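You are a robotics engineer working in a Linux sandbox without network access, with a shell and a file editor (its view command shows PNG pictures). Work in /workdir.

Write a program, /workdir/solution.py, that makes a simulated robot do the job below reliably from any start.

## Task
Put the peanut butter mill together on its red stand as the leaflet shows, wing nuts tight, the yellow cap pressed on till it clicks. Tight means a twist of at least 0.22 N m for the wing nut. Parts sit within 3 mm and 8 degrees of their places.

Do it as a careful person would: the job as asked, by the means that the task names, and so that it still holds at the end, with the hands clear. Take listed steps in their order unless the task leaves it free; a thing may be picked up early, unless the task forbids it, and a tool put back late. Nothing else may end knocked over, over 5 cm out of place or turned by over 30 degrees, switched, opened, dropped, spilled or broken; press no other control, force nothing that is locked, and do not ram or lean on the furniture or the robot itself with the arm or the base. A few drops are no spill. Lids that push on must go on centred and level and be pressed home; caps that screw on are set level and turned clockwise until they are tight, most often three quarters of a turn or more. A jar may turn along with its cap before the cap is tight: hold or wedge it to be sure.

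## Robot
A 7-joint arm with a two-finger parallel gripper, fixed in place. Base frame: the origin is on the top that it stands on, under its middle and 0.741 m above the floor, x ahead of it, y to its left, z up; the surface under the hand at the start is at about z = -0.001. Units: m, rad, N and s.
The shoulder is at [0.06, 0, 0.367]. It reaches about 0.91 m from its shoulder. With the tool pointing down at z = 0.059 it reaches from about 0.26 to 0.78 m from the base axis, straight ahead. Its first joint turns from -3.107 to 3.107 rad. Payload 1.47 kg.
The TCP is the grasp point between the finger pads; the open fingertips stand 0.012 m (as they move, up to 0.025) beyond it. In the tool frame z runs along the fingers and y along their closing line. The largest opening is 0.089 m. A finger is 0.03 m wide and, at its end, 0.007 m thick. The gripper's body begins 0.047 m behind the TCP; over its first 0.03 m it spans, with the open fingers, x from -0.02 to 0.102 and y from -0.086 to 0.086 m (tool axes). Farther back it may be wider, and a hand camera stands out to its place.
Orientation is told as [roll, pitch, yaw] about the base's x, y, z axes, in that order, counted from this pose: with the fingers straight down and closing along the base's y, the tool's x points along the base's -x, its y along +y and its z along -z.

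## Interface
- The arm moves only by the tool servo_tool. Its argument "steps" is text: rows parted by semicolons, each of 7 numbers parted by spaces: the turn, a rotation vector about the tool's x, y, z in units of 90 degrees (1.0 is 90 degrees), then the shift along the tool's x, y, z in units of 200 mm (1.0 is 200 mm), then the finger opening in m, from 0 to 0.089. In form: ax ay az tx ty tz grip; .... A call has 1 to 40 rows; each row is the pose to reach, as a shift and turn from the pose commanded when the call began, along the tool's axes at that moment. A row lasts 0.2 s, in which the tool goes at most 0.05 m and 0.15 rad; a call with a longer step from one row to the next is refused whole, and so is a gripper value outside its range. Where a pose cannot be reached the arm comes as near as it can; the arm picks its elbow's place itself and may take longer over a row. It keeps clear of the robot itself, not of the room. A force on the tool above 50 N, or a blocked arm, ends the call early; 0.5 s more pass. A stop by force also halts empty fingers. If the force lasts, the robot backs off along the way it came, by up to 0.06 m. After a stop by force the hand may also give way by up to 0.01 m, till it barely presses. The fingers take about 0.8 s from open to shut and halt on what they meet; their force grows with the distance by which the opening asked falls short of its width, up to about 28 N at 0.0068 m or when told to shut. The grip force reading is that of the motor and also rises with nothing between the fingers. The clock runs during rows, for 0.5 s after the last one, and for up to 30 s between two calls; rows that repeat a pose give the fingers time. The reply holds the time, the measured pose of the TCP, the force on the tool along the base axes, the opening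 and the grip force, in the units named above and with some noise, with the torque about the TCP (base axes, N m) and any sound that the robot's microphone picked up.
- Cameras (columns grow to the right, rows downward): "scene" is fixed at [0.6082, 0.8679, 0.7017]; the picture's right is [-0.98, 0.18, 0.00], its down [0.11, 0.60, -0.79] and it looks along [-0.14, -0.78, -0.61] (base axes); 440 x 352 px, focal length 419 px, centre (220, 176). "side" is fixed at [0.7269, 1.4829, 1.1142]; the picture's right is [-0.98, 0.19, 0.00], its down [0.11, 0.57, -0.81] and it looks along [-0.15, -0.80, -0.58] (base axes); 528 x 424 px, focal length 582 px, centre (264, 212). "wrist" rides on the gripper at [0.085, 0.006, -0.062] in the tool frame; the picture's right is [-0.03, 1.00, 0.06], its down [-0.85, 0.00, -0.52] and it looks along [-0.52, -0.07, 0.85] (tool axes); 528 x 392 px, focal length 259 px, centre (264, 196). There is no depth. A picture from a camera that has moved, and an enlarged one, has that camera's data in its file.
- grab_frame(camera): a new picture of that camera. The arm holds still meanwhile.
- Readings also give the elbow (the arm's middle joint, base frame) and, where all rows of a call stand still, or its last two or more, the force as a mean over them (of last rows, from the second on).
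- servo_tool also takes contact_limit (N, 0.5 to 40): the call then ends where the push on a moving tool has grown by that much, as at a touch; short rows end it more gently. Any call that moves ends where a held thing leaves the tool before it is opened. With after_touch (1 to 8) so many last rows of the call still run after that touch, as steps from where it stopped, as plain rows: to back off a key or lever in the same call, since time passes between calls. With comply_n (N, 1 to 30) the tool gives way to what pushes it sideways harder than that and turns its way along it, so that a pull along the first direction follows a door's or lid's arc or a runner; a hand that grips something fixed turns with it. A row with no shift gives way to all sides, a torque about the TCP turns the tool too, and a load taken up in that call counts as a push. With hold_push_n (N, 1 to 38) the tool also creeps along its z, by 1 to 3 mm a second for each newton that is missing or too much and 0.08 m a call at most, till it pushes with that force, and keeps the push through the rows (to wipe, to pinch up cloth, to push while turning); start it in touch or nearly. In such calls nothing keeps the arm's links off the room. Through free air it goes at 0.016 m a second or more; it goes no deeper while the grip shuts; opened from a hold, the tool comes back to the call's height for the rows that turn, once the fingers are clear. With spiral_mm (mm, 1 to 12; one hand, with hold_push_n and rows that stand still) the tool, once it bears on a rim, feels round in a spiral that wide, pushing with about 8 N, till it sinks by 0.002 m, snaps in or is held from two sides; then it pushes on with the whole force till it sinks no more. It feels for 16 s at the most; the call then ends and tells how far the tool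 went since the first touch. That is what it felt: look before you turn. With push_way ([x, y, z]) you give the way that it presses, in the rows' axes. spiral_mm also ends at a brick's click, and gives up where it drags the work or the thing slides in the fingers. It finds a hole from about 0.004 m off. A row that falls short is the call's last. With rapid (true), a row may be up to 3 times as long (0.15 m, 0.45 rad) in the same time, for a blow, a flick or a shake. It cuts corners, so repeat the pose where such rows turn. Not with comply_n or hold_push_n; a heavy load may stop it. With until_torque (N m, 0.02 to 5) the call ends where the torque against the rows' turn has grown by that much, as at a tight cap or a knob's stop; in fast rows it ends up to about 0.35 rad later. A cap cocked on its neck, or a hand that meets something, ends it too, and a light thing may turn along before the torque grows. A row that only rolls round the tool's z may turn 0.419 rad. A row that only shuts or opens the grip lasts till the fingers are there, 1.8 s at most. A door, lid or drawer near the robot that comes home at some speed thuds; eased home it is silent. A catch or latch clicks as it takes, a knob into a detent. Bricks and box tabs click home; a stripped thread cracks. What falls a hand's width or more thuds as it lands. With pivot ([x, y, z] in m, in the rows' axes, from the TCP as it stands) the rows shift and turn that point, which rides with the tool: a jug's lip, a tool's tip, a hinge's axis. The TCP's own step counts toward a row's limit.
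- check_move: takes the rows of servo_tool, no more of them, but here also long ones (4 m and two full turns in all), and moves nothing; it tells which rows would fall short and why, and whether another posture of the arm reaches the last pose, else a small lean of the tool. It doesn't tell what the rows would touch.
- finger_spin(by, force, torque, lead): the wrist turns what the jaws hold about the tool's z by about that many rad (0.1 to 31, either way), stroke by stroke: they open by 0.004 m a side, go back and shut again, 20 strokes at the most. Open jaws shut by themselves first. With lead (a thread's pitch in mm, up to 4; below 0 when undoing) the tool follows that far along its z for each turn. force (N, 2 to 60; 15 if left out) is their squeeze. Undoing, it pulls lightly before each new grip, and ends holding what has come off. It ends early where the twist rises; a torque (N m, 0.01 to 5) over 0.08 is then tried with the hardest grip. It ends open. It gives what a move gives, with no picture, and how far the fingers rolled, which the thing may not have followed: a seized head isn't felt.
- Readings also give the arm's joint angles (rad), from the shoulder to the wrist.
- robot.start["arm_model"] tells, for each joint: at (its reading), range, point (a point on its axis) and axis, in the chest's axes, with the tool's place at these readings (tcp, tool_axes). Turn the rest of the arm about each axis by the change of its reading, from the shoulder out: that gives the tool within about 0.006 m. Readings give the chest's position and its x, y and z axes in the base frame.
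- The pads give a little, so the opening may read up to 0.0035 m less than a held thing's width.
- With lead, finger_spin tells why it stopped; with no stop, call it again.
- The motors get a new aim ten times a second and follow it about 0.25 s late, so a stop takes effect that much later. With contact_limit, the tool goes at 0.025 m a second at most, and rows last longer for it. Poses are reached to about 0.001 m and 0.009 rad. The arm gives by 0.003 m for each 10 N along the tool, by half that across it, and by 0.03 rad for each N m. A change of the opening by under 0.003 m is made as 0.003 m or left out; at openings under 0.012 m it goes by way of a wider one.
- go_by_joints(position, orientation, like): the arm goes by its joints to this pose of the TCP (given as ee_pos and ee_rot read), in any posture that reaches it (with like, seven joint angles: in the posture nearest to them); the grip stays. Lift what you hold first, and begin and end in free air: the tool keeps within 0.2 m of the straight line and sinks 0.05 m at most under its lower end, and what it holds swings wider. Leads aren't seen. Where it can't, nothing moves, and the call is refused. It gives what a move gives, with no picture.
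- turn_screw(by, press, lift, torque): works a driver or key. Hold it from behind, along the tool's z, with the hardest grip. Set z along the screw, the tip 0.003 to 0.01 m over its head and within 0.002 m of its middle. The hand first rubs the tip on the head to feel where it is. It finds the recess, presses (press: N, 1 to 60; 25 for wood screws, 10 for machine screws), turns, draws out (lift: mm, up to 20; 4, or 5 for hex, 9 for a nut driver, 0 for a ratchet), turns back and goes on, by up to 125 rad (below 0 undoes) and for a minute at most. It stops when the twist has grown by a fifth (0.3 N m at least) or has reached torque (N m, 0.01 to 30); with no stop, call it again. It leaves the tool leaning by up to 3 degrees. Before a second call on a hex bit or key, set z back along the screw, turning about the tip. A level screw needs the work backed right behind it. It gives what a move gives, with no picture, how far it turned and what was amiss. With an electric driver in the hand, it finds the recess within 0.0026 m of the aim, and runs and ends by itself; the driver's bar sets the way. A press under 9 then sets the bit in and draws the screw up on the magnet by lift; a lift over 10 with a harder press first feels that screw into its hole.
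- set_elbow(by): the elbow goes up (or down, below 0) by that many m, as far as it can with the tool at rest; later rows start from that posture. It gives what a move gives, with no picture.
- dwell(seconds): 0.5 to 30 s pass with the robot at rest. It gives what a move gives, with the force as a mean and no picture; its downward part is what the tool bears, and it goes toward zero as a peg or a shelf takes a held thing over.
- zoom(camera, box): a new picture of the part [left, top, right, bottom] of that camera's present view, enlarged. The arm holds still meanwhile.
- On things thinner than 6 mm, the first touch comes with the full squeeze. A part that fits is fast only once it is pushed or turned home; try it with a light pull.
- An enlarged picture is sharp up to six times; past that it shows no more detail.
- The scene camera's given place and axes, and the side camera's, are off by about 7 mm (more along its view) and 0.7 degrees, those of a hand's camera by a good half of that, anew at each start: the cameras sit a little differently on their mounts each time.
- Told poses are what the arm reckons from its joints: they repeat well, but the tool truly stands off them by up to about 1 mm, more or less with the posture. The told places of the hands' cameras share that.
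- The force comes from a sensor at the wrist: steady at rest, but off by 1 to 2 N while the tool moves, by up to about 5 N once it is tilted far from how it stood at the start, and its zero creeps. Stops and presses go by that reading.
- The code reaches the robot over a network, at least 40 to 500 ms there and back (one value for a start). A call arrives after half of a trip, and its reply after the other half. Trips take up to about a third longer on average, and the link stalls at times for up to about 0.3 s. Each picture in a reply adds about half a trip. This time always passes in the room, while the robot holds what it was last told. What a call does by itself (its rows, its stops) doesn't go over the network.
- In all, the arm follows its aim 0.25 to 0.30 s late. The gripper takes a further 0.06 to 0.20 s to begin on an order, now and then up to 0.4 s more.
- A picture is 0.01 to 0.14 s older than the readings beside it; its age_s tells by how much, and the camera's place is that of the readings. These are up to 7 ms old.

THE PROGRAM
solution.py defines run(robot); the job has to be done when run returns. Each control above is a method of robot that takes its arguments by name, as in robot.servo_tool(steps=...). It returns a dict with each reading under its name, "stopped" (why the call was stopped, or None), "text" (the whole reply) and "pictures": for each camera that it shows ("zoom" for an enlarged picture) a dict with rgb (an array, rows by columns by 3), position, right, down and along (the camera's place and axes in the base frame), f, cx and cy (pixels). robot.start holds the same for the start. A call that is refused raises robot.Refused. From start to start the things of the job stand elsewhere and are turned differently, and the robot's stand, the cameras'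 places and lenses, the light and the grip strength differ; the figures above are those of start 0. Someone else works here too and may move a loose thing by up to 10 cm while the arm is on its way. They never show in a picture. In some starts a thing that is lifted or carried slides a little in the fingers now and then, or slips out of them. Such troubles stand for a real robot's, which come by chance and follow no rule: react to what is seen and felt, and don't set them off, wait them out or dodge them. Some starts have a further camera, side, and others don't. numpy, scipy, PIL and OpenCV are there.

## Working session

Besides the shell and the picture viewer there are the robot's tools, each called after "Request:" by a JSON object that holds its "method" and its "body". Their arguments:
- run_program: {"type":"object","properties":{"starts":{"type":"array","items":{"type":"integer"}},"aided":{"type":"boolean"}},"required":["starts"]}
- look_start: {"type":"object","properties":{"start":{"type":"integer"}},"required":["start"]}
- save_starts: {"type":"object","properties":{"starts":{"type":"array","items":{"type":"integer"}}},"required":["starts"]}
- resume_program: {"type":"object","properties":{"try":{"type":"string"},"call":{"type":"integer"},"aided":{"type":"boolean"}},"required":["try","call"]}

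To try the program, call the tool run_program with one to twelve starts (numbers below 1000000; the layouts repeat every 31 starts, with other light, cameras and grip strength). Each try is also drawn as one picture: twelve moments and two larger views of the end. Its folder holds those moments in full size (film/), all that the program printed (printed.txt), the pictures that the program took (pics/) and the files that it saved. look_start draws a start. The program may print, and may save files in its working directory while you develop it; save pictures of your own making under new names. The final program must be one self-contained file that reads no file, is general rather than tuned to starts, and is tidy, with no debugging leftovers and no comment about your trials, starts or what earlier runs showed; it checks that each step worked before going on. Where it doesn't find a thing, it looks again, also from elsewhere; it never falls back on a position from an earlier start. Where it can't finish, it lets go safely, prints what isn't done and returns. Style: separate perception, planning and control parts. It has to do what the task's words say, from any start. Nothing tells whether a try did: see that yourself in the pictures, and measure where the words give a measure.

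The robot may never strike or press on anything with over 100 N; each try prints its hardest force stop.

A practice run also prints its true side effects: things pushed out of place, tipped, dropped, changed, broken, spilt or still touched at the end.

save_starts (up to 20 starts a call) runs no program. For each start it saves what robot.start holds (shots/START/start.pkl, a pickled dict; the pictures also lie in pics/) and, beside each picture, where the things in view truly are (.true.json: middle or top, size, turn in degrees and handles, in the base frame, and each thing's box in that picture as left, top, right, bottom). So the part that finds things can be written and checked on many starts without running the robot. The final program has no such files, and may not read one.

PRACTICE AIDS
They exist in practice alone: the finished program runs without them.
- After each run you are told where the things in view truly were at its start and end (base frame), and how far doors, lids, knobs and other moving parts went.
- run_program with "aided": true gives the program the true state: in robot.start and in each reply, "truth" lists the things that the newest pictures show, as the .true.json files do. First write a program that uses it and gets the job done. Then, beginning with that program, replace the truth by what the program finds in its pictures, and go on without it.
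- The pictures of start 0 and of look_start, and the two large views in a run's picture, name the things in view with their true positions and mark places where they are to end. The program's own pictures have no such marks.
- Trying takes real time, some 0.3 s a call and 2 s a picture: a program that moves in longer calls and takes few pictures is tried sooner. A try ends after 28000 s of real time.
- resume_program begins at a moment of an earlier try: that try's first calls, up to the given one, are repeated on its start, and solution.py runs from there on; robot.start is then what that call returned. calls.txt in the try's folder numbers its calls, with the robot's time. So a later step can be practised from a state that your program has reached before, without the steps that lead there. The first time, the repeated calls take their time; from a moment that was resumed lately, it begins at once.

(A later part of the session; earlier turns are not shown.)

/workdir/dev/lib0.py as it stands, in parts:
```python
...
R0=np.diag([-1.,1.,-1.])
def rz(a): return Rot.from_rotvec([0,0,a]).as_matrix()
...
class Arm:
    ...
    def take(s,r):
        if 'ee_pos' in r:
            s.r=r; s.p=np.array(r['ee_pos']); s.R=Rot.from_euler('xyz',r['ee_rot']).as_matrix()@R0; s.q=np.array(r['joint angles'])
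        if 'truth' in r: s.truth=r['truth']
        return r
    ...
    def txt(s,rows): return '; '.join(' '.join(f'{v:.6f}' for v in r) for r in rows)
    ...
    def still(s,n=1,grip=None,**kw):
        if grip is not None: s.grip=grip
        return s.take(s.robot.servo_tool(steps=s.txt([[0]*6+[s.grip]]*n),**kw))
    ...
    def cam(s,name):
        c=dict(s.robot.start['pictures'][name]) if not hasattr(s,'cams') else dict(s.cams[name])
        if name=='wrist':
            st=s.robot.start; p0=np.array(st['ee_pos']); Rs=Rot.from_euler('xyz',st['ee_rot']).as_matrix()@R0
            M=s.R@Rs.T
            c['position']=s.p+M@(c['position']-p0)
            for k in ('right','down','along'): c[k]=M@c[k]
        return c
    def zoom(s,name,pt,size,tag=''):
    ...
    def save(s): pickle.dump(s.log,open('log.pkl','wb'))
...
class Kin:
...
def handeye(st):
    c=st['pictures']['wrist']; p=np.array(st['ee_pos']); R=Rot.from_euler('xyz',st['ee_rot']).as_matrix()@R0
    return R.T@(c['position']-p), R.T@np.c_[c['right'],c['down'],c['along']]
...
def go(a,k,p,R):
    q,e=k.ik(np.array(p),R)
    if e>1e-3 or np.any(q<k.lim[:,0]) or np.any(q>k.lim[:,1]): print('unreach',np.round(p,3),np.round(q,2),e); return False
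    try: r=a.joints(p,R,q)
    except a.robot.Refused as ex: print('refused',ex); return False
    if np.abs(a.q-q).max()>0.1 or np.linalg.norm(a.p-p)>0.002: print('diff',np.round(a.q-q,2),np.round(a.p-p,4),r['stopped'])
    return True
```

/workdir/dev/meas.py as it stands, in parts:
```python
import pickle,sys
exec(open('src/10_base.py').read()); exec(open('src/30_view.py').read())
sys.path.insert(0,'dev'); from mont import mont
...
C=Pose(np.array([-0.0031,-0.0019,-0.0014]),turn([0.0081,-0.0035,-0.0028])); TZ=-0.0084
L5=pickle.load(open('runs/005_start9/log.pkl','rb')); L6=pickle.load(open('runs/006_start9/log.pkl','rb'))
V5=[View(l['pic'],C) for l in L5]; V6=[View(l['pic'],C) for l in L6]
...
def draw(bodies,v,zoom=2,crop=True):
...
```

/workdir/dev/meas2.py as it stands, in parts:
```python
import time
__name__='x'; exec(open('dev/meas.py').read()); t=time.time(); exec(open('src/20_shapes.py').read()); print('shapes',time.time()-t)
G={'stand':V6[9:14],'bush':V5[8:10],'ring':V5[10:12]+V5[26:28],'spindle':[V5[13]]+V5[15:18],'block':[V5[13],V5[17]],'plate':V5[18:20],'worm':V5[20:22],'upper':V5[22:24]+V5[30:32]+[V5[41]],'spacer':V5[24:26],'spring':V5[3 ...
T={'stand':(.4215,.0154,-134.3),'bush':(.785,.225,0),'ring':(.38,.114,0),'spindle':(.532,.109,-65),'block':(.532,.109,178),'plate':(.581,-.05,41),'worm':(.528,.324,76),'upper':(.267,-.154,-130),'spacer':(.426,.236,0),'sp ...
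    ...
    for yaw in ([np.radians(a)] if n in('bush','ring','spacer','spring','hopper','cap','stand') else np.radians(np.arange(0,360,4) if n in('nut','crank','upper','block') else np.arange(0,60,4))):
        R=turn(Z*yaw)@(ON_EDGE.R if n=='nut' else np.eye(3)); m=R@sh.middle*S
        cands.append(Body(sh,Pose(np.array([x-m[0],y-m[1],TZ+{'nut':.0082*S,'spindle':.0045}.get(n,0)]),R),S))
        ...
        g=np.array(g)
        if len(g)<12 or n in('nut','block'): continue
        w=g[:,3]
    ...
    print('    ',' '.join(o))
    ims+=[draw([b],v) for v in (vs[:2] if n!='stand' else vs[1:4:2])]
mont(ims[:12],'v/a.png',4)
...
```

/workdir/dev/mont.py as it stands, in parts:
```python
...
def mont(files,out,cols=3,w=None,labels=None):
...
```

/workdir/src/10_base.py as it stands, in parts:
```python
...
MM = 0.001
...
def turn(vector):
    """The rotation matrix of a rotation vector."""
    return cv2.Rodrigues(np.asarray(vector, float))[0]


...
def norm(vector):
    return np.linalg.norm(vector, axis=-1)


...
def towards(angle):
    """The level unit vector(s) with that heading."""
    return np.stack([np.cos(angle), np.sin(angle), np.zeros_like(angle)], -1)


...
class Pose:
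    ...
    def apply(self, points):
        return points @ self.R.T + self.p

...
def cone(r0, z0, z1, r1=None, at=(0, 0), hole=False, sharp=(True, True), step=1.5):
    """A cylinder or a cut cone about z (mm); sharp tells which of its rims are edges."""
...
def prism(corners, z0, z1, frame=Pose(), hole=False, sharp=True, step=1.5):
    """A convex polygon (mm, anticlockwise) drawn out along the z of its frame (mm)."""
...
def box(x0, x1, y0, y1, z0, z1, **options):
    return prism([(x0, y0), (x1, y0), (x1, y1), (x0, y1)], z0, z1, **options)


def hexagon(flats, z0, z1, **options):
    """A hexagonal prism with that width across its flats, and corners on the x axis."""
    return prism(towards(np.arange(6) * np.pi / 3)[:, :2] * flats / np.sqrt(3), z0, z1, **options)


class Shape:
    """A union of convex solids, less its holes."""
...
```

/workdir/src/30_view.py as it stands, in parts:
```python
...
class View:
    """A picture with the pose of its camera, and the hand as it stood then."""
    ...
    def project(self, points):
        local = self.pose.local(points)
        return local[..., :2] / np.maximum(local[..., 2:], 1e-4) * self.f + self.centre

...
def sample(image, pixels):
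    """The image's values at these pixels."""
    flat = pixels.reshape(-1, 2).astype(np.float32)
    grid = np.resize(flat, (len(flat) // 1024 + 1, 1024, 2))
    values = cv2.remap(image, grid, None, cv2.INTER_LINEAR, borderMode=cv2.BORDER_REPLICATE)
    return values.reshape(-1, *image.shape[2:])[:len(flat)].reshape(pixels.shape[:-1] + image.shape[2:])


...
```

View /workdir/v/a.png

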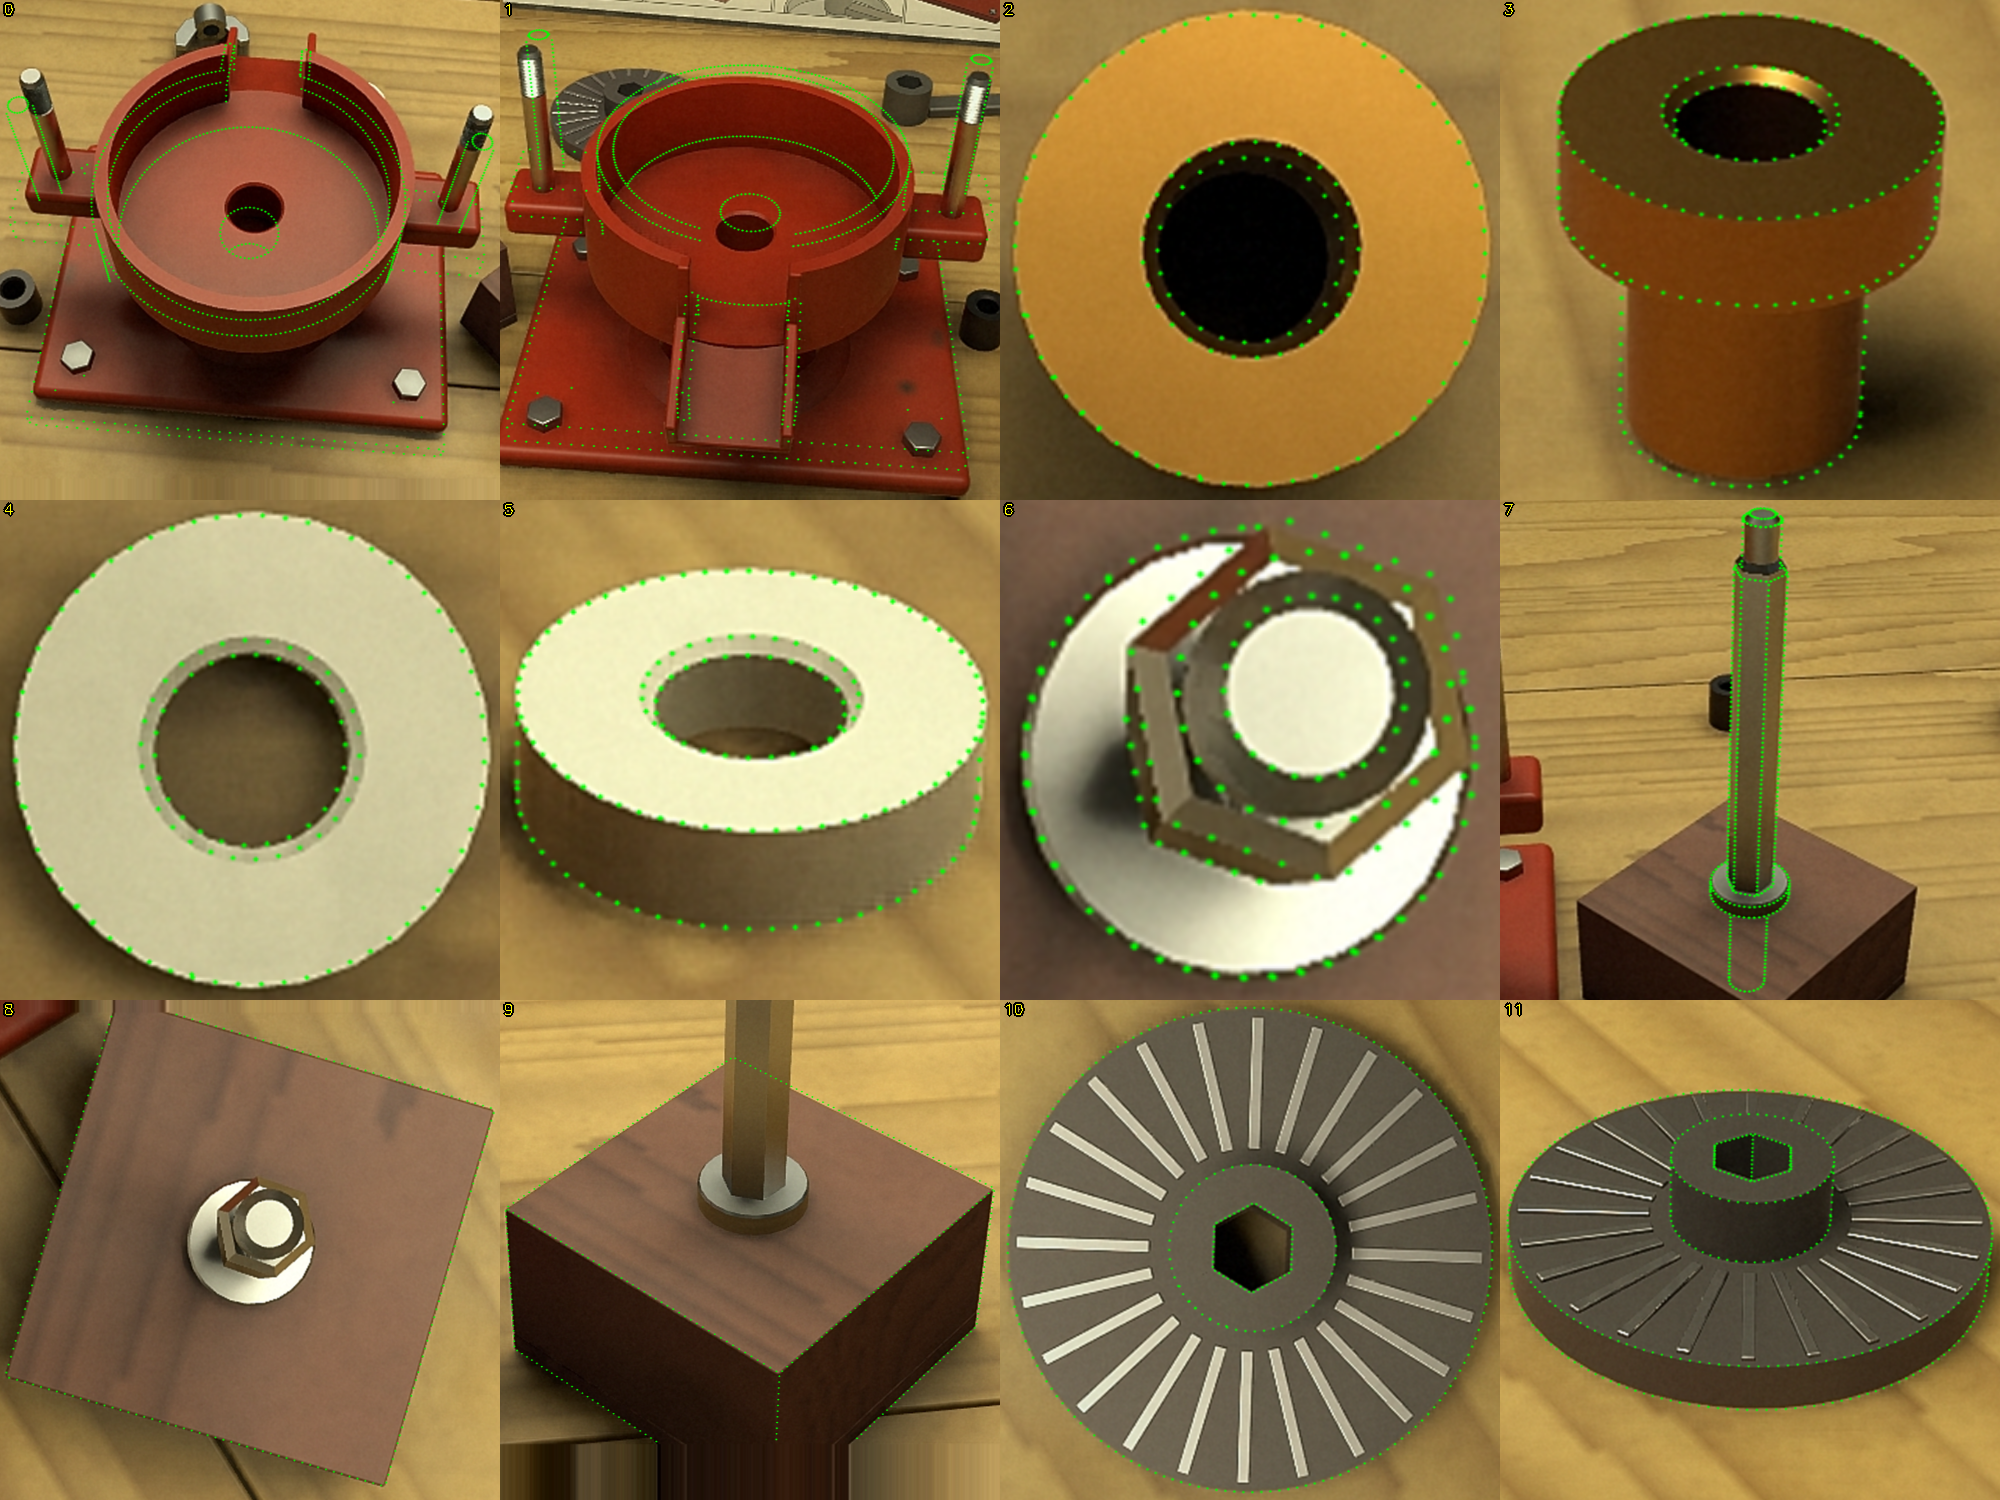

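View /workdir/v/b.png

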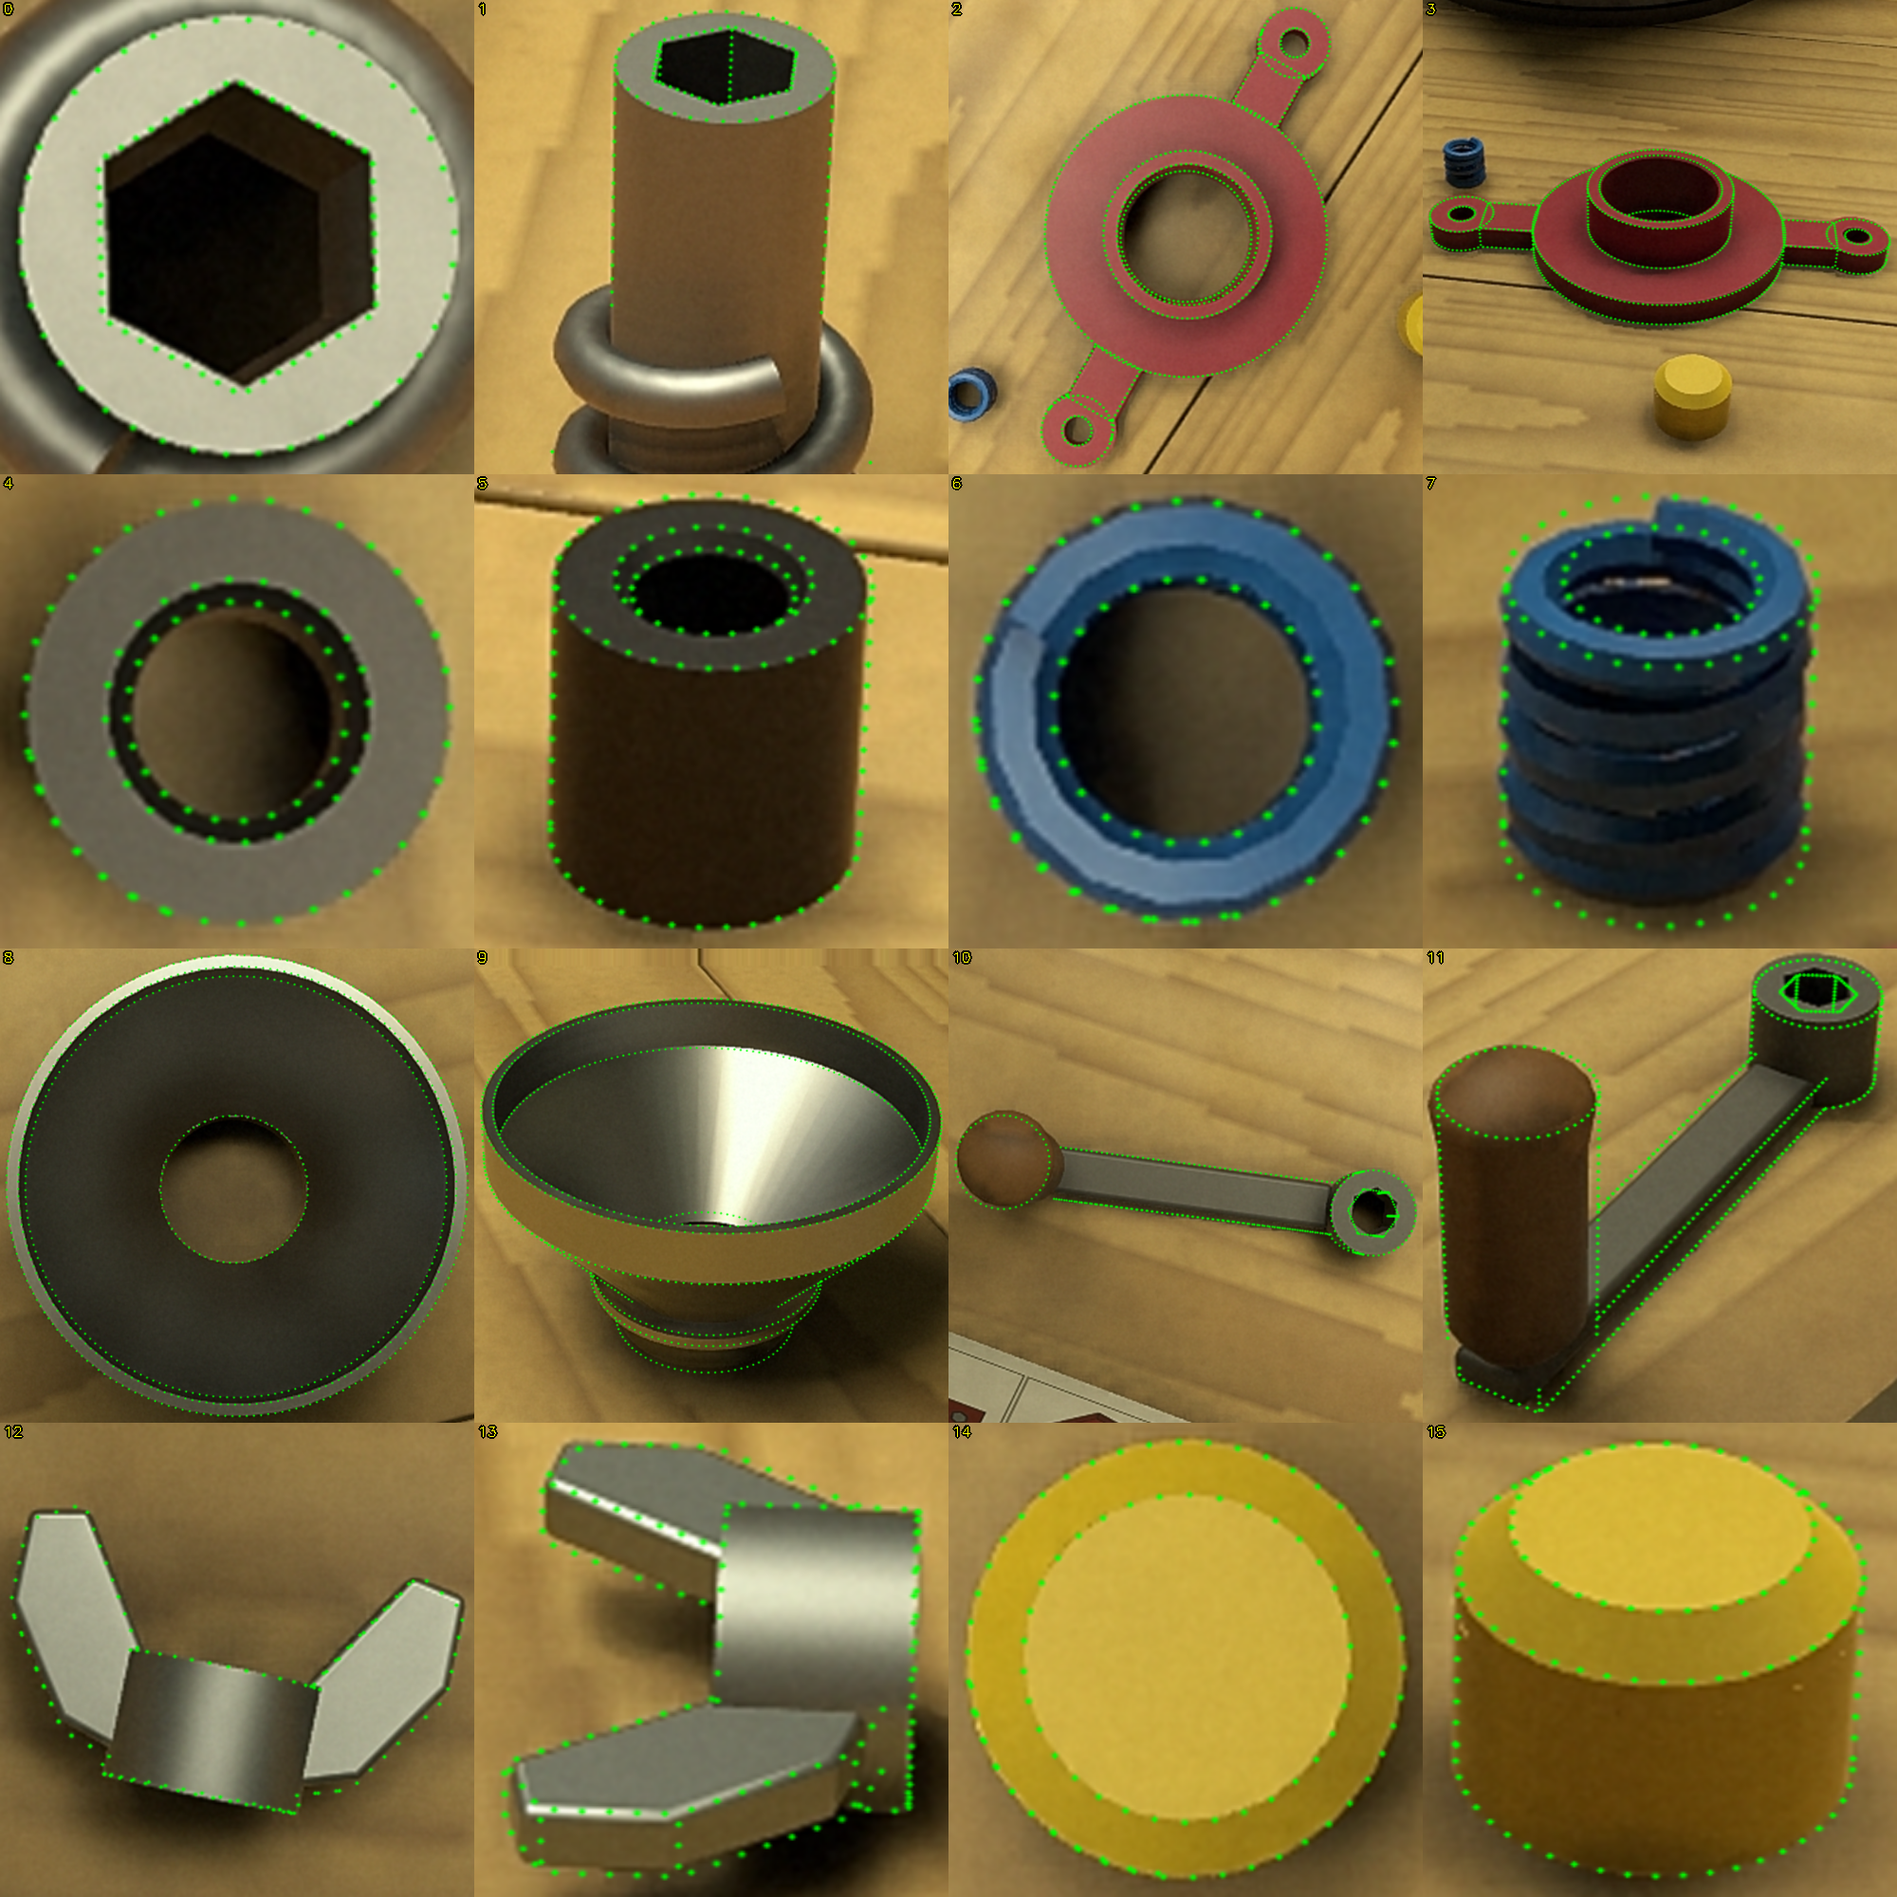

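```bash
cd /workdir; cat > src/20_shapes.py <<'E'
# =============================================================================
# The shapes of the things (mm, at full size; z up from each one's foot)
# =============================================================================

STUD_X = 72.3
ON_EDGE = Pose(R=turn(X * np.pi / 2))
SIDEWAYS = Pose(R=np.column_stack([Y, Z, X]))


def stand_shape():
    solids = [box(-83, 83, -60.5, 60.5, 0, 10, step=4), cone(32, 10, 59, 25, sharp=(0, 0), step=30),
              cone(54.5, 59, 96, sharp=(0, 1)), cone(48.9, 65.5, 96, hole=True),
              cone(11, 65.5, 65.6, hole=True, sharp=(1, 0)), cone(10.4, 35, 66, hole=True, sharp=(0, 0)),
              box(-14, 14, -56, -42, 65.5, 99, hole=True, sharp=False),
              prism([(-86, 49), (-53, 60), (-54, 65.5), (-87, 53)], -15, 15, SIDEWAYS, sharp=False)]
    for side in (-1, 1):
        stud = (side * STUD_X, 0)
        solids += [box(*sorted((side * 52, side * 85)), -11.5, 11.5, 67, 80, step=4),
                   cone(4, 80, 134, at=stud, sharp=(0, 0)), cone(4, 134, 135.3, 3, at=stud, sharp=(0, 1)),
                   prism([(-86, 50), (-54, 61), (-58, 78.5), (-90.5, 67.5)],
                         *sorted((side * 14.5, side * 18)), SIDEWAYS, step=3)]
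        solids += [cone(6, 10, 15, at=(side * 68.3, y), sharp=(0, 0), step=9) for y in (-45.6, 45.6)]
    return Shape(*solids)


def nut_shape():
    wing = np.array([(7.5, 2), (12.3, 3.8), (18.6, 12.6), (18.6, 20.3), (14.3, 21.6), (7.5, 9.6)])
    return Shape(cone(8.5, 0, 10.8, step=1), prism(wing, -2, 2, ON_EDGE, step=1),
                 prism(wing[::-1] * [-1, 1], -2, 2, ON_EDGE, step=1))


def upper_shape():
    solids = [cone(46, 0, 8.8), cone(26, 8.8, 25.3), cone(21.85, 0, 25.3, hole=True)]
    for side in (-1, 1):
        eye = (side * STUD_X, 0)
        solids += [box(*sorted((side * 44, side * 66)), -8.5, 8.5, 0.3, 8.4),
                   cone(11.7, 0, 8.8, at=eye), cone(4.55, -1, 8.8, at=eye, hole=True)]
    return Shape(*solids)


def bore(radius, top):
    """A round hole with a bevel at its top."""
    return cone(radius, -1, top + 1, hole=True), cone(radius, top - 1, top, radius + 1.05, hole=True)


def hex_bore(top):
    return hexagon(12.7, -1, top, hole=True, step=0.8)


SHAPES = {
    "stand": stand_shape(),
    "bush": Shape(cone(10, 0, 21.7), cone(16, 21.7, 30.7), *bore(6.2, 30.7)),
    "ring": Shape(cone(16, 0, 8), *bore(6.55, 8)),
    "spindle": Shape(cone(5.9, 0, 36), cone(11.7, 36, 41), hexagon(12, 41, 144.2, step=2.5),
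                     cone(4.85, 144.2, 158.8, sharp=(0, 1)), cone(4.85, 158.8, 160.4, 3, sharp=(0, 1))),
    "block": Shape(box(-37.5, 37.5, -37.5, 37.5, 0, 41, step=3)),
    "plate": Shape(cone(42, 0, 8.7), cone(14, 8.7, 21.2), hex_bore(21.2)),
    "worm": Shape(cone(10.5, 0, 66, sharp=(0, 1)), cone(16.5, 4, 38, sharp=(0, 0), step=40), hex_bore(66)),
    "spacer": Shape(cone(9, 0, 17.9), *bore(4.5, 17.9)),
    "upper": upper_shape(),
    "spring": Shape(cone(7.85, 0, 15.7, sharp=(0, 1)), cone(4.8, -1, 15.7, hole=True)),
    "nut": nut_shape(),
    "hopper": Shape(cone(21.3, 0, 11), cone(26.5, 11, 14.1), cone(21.3, 16, 47, 50, sharp=(0, 0)),
                    cone(21.3, 14, 16, sharp=(0, 0)), cone(50, 47, 59),
                    cone(18.3, -1, 17, hole=True, sharp=(0, 0)), cone(18.3, 16.3, 47.5, 47.5, hole=True),
                    cone(47.5, 47.5, 59, hole=True, sharp=(0, 1))),
    "crank": Shape(cone(12.5, 0, 20), hex_bore(20), box(9, 110, -7.3, 7.3, 0, 7, step=2.5),
                   cone(11, 7, 53, 12.3, at=(103, 0), sharp=(0, 1), step=2.5),
                   cone(12.3, 53, 60, 5, at=(103, 0), sharp=(0, 0), step=9)),
    "cap": Shape(cone(11.45, 0, 13), cone(11.45, 13, 16, 8.5, sharp=(0, 1))),
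}


E
python3 - <<'E'
import re
s=open('src/10_base.py').read()
s=s.replace('''flats, and corners on the x axis."""
    return prism(towards(np.arange(6) * np.pi / 3)[:, :2] * flats / np.sqrt(3), z0, z1, **options)''','''flats, two of them facing along x."""
    corners = towards((np.arange(6) + 0.5) * np.pi / 3)[:, :2] * flats / np.sqrt(3)
    return prism(corners, z0, z1, **options)''')
open('src/10_base.py','w').write(s)
s=open('dev/meas.py').read().replace('S=1.038','S=0.997'); open('dev/meas.py','w').write(s)
s=open('dev/meas2.py').read().replace("m=R@sh.middle*S","m=R@sh.middle*S*(n!='stand')").replace("if len(g)<12 or","if len(g)<(40 if n in('stand','upper') else 22) or k[0]>56 or")
s=s.replace("ims+=[draw([b],v) for v in (vs[:2] if n!='stand' else vs[1:4:2])]","ims+=[draw([b],v) for v in (vs[:2] if n!='stand' else vs[:4])]")
open('dev/meas2.py','w').write(s)
E
python3 dev/meas2.py stand upper
cat > dev/e5.py <<'E'
def run(robot):
    np.set_printoptions(precision=2,suppress=True,linewidth=200)
    a=Arm(robot); k=Kin(robot.start); he=handeye(robot.start)
    out=open('out.txt','w')
    def P(*x): print(*x,file=out,flush=True)
    c=a.cam('scene'); Q=np.array([0.45,0.25,0.3]); d=Q-c['position']; d/=np.linalg.norm(d)
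    z=np.array([0,0,-1.]); z-=d*(z@d); z/=np.linalg.norm(z)
    for x in (-d,np.cross(d,z),-np.cross(d,z)):
        if go(a,k,Q+0.06*z,np.c_[x,np.cross(z,x),z]):
            a.still(1,0.03); a.zoom('scene',Q,0.22)
    p0=np.array([0.4003,0.3607,0.2504]); Rr=rz(np.pi+0.8)@R0
    go(a,k,p0,Rr); c=np.zeros(3); Rc=Rr.copy()
    def rel(d,w=[0,0,0]):
        nonlocal c,Rc
        d=np.array(d)/1000; c=c+d; t=Rc.T@d; w=np.array(w)/1000
        a.take(robot.servo_tool(steps=a.txt([np.r_[Rc.T@w/(np.pi/2),t/.2,a.grip]]*2))); Rc=Rot.from_rotvec(w).as_matrix()@Rc
        P(c*1000,(a.p-p0)*1000,(Rot.from_matrix(Rc@Rr.T).as_rotvec()*1000).round(0),(Rot.from_matrix(a.R@Rr.T).as_rotvec()*1000).round(0))
    rel([0,0,0])
    for i in range(8): rel([0.2,0.1,0])
    for i in range(6): rel([0.2,0,3*(-1)**i])
    for i in range(8): rel([0,0,0],[2,1,0])
    for i in range(6): rel([0,0,0],[-3,-1.5,20*(-1)**i])
    for i in range(4): rel([0,0,3*(-1)**i],[0,2,0])
    a.save()
E
cat dev/lib0.py dev/e5.py > solution.py
```

```text
shapes 0.16160249710083008
stand 0.42 [0.55 0.98] [423.96  13.08  -8.4 ] -134.2 -134.3 0.98
     
upper 0.66 [0.85 0.61] [ 266.48 -154.28   -8.4 ] -130.3 -130 5.21
     (4.55,8.8)>(4.59,9.01) (11.7,0.0)>(11.34,-0.38) (11.7,8.8)>(11.90,8.97) (21.85,0.0)>(21.08,-0.26) (21.85,25.3)>(21.87,25.52) (26.0,8.8)>(25.70,8.65) (26.0,25.3)>(26.02,25.38) (46.0,0.0)>(45.78,-0.23) (46.0,8.8)>(46.04,8.94)
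```

Request:
{"method": "run_program", "body": {"starts": [9], "aided": true}}

```text
start 9: the program ran to its end; ended at 51 s after 43 calls; force stops 0; side effects: none; picture: runs/008_start9/film.png
truly, at the start (base frame, m): brass bush middle [0.785, 0.225, 0.007], turned -173.0 degrees; white thrust ring middle [0.38, 0.114, -0.004], turned 83.0 degrees; mill spindle middle [0.532, 0.109, 0.076], turned -65.0 degrees; toothed grinding plate middle [0.581, -0.05, 0.002], turned 41.0 degrees; feed worm middle [0.528, 0.324, 0.024], turned 76.0 degrees; red upper plate middle [0.267, -0.154, 0.004], turned -130.0 degrees; black spacer middle [0.426, 0.236, 0.001], turned 16.0 degrees; blue spring middle [0.341, 0.079, 0.0], turned -80.0 degrees; black spacer middle [0.367, -0.07, 0.001], turned -119.0 degrees; blue spring middle [0.188, -0.191, 0.0], turned -128.0 degrees; steel hopper middle [0.751, 0.076, 0.021], turned -18.0 degrees; mill crank middle [0.469, -0.213, 0.022], turned -124.0 degrees; wing nut middle [0.681, 0.273, 0.0], turned -142.0 degrees; wing nut middle [0.298, 0.087, 0.0], turned 57.0 degrees; yellow end cap middle [0.341, -0.198, 0.0], turned -56.0 degrees; spindle block middle [0.532, 0.109, 0.012], turned 178.0 degrees
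truly, at the end (base frame, m): brass bush middle [0.785, 0.225, 0.007], turned -173.0 degrees; white thrust ring middle [0.38, 0.114, -0.004], turned 83.0 degrees; mill spindle middle [0.532, 0.109, 0.076], turned -65.0 degrees; toothed grinding plate middle [0.581, -0.05, 0.002], turned 41.0 degrees; feed worm middle [0.528, 0.324, 0.024], turned 76.0 degrees; red upper plate middle [0.267, -0.154, 0.004], turned -130.0 degrees; black spacer middle [0.426, 0.236, 0.001], turned 16.0 degrees; blue spring middle [0.341, 0.079, 0.0], turned -80.0 degrees; blue spring middle [0.188, -0.191, 0.0], turned -128.0 degrees; steel hopper middle [0.751, 0.076, 0.021], turned -18.0 degrees; mill crank middle [0.469, -0.213, 0.022], turned -124.0 degrees; wing nut middle [0.681, 0.273, 0.0], turned -142.0 degrees; yellow end cap middle [0.341, -0.198, 0.0], turned -56.0 degrees; spindle block middle [0.532, 0.109, 0.012], turned 178.0 degrees
diff [ 0.13  0.   -0.13  0.    0.01  0.   -0.  ] [-0.  0. -0.] None
diff [ 0.12  0.   -0.12 -0.   -0.    0.01  0.01] [ 0. -0. -0.] None
diff [ 0.11  0.   -0.11  0.    0.01 -0.   -0.  ] [-0. -0. -0.] None
```

```bash
cd /workdir; R=$(ls -d runs/* | tail -1); cat $R/out.txt | tr -s ' '; cat > dev/t2.py <<'E'
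__name__='x'; exec(open('dev/meas.py').read())
L=pickle.load(open(sys.argv[1]+'/log.pkl','rb')); ims=[]
for i,l in enumerate(L[:2]):
    v=View(l['pic']); T=Pose(l['p'],l['R']); a,b=np.meshgrid(np.arange(-110,130,.33),np.arange(-170,50,.33))
    im=sample(v.rgb[...,::-1].copy(),v.project(T.apply((a[...,None]*(Y if i==0 else X)+b[...,None]*Z)*MM))).copy()
    for t in range(-160,130,20):
        cv2.line(im,(int((t+110)/.33),0),(int((t+110)/.33),999),(0,255,0),1); cv2.line(im,(0,int((t+170)/.33)),(999,int((t+170)/.33)),(0,255,0),1)
        cv2.putText(im,str(t),(int((t+110)/.33),25),0,.4,(0,0,255),1); cv2.putText(im,str(t),(2,int((t+170)/.33)),0,.4,(0,0,255),1)
    ims.append(im)
mont(ims,'v/b.png',2)
E
python3 dev/t2.py $R
```

```text
[0. 0. 0.] [ 0.2 -0.3 0.4] [0. 0. 0.] [-1. -1. -2.]
[0.2 0.1 0. ] [ 0.2 -0.3 0.4] [0. 0. 0.] [ 0. -3. -2.]
[0.4 0.2 0. ] [ 0.2 -0.3 0.4] [0. 0. 0.] [-1. -1. -2.]
[0.6 0.3 0. ] [ 0.2 -0.2 0.4] [0. 0. 0.] [-1. -1. -2.]
[0.8 0.4 0. ] [ 1.4 -0.1 0.3] [0. 0. 0.] [-1. -1. -2.]
[1. 0.5 0. ] [ 1.3 -0.1 0.3] [0. 0. 0.] [-1. -1. -2.]
[1.2 0.6 0. ] [ 1.3 -0.1 0.3] [0. 0. 0.] [-1. -1. -2.]
[1.4 0.7 0. ] [ 1.3 -0.1 0.3] [0. 0. 0.] [-1. -1. -2.]
[1.6 0.8 0. ] [ 1.3 -0.1 0.3] [0. 0. 0.] [-1. -1. -2.]
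[1.8 0.8 3. ] [1.5 0.4 3. ] [0. 0. 0.] [-1. -1. -2.]
[2. 0.8 0. ] [ 1.5 0.5 -0.1] [0. 0. 0.] [-1. -1. -2.]
[2.2 0.8 3. ] [1.8 0.4 3. ] [0. 0. 0.] [ 0. -3. -2.]
[2.4 0.8 0. ] [ 2.7 0.4 -0.2] [0. 0. 0.] [-1. -1. -2.]
[2.6 0.8 3. ] [2.6 0.5 3.1] [0. 0. 0.] [ 0. -3. -2.]
[2.8 0.8 0. ] [ 2.9 0.7 -0.7] [0. 0. 0.] [-1. -1. -2.]
[2.8 0.8 0. ] [ 2.9 0.7 -0.4] [2. 1. 0.] [ 0. -3. -2.]
[2.8 0.8 0. ] [ 2.9 0.7 -0.4] [4. 2. 0.] [-1. -1. -2.]
[2.8 0.8 0. ] [ 2.9 0.5 -0.5] [6. 3. 0.] [ 9. -1. -2.]
[2.8 0.8 0. ] [ 3. 0.6 -0.5] [8. 4. 0.] [ 9. -1. -2.]
[2.8 0.8 0. ] [ 3.1 0.6 -0.5] [10. 5. 0.] [ 7. 7. -2.]
[2.8 0.8 0. ] [ 3. 0.6 -0.5] [12. 6. 0.] [ 7. 7. -2.]
[2.8 0.8 0. ] [ 3. 0.4 -0.5] [14. 7. 0.] [17. 7. -2.]
[2.8 0.8 0. ] [ 3.1 0.5 -0.5] [16. 8. 0.] [17. 7. -2.]
[2.8 0.8 0. ] [ 3.1 0.5 -0.6] [13. 7. 20.] [17. 7. 15.]
[2.8 0.8 0. ] [ 3.1 0.6 -0.6] [10. 5. -0.] [ 7. 7. -2.]
[2.8 0.8 0. ] [2.8 0.6 0.4] [ 7. 4. 20.] [ 8. 8. 16.]
[2.8 0.8 0. ] [ 2.4 0.3 -0.1] [ 4. 2. -0.] [4. 0. 1.]
[2.8 0.8 0. ] [2.3 0.3 0. ] [ 1. 1. 20.] [ 6. 0. 21.]
[2.8 0.8 0. ] [2.4 0.4 0. ] [-2. -1. -0.] [-6. -0. 1.]
[2.8 0.8 3. ] [2.3 0.3 3.3] [-2. 1. 0.] [-4. -1. 3.]
[2.8 0.8 0. ] [2.2 0.3 0. ] [-2. 3. 0.] [-6. -0. 3.]
[2.8 0.8 3. ] [2.5 0.4 3. ] [-2. 5. 0.] [-5. 8. 3.]
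[2.8 0.8 0. ] [ 2.5 0.6 -0.4] [-2. 7. 0.] [-5. 8. 3.]
```

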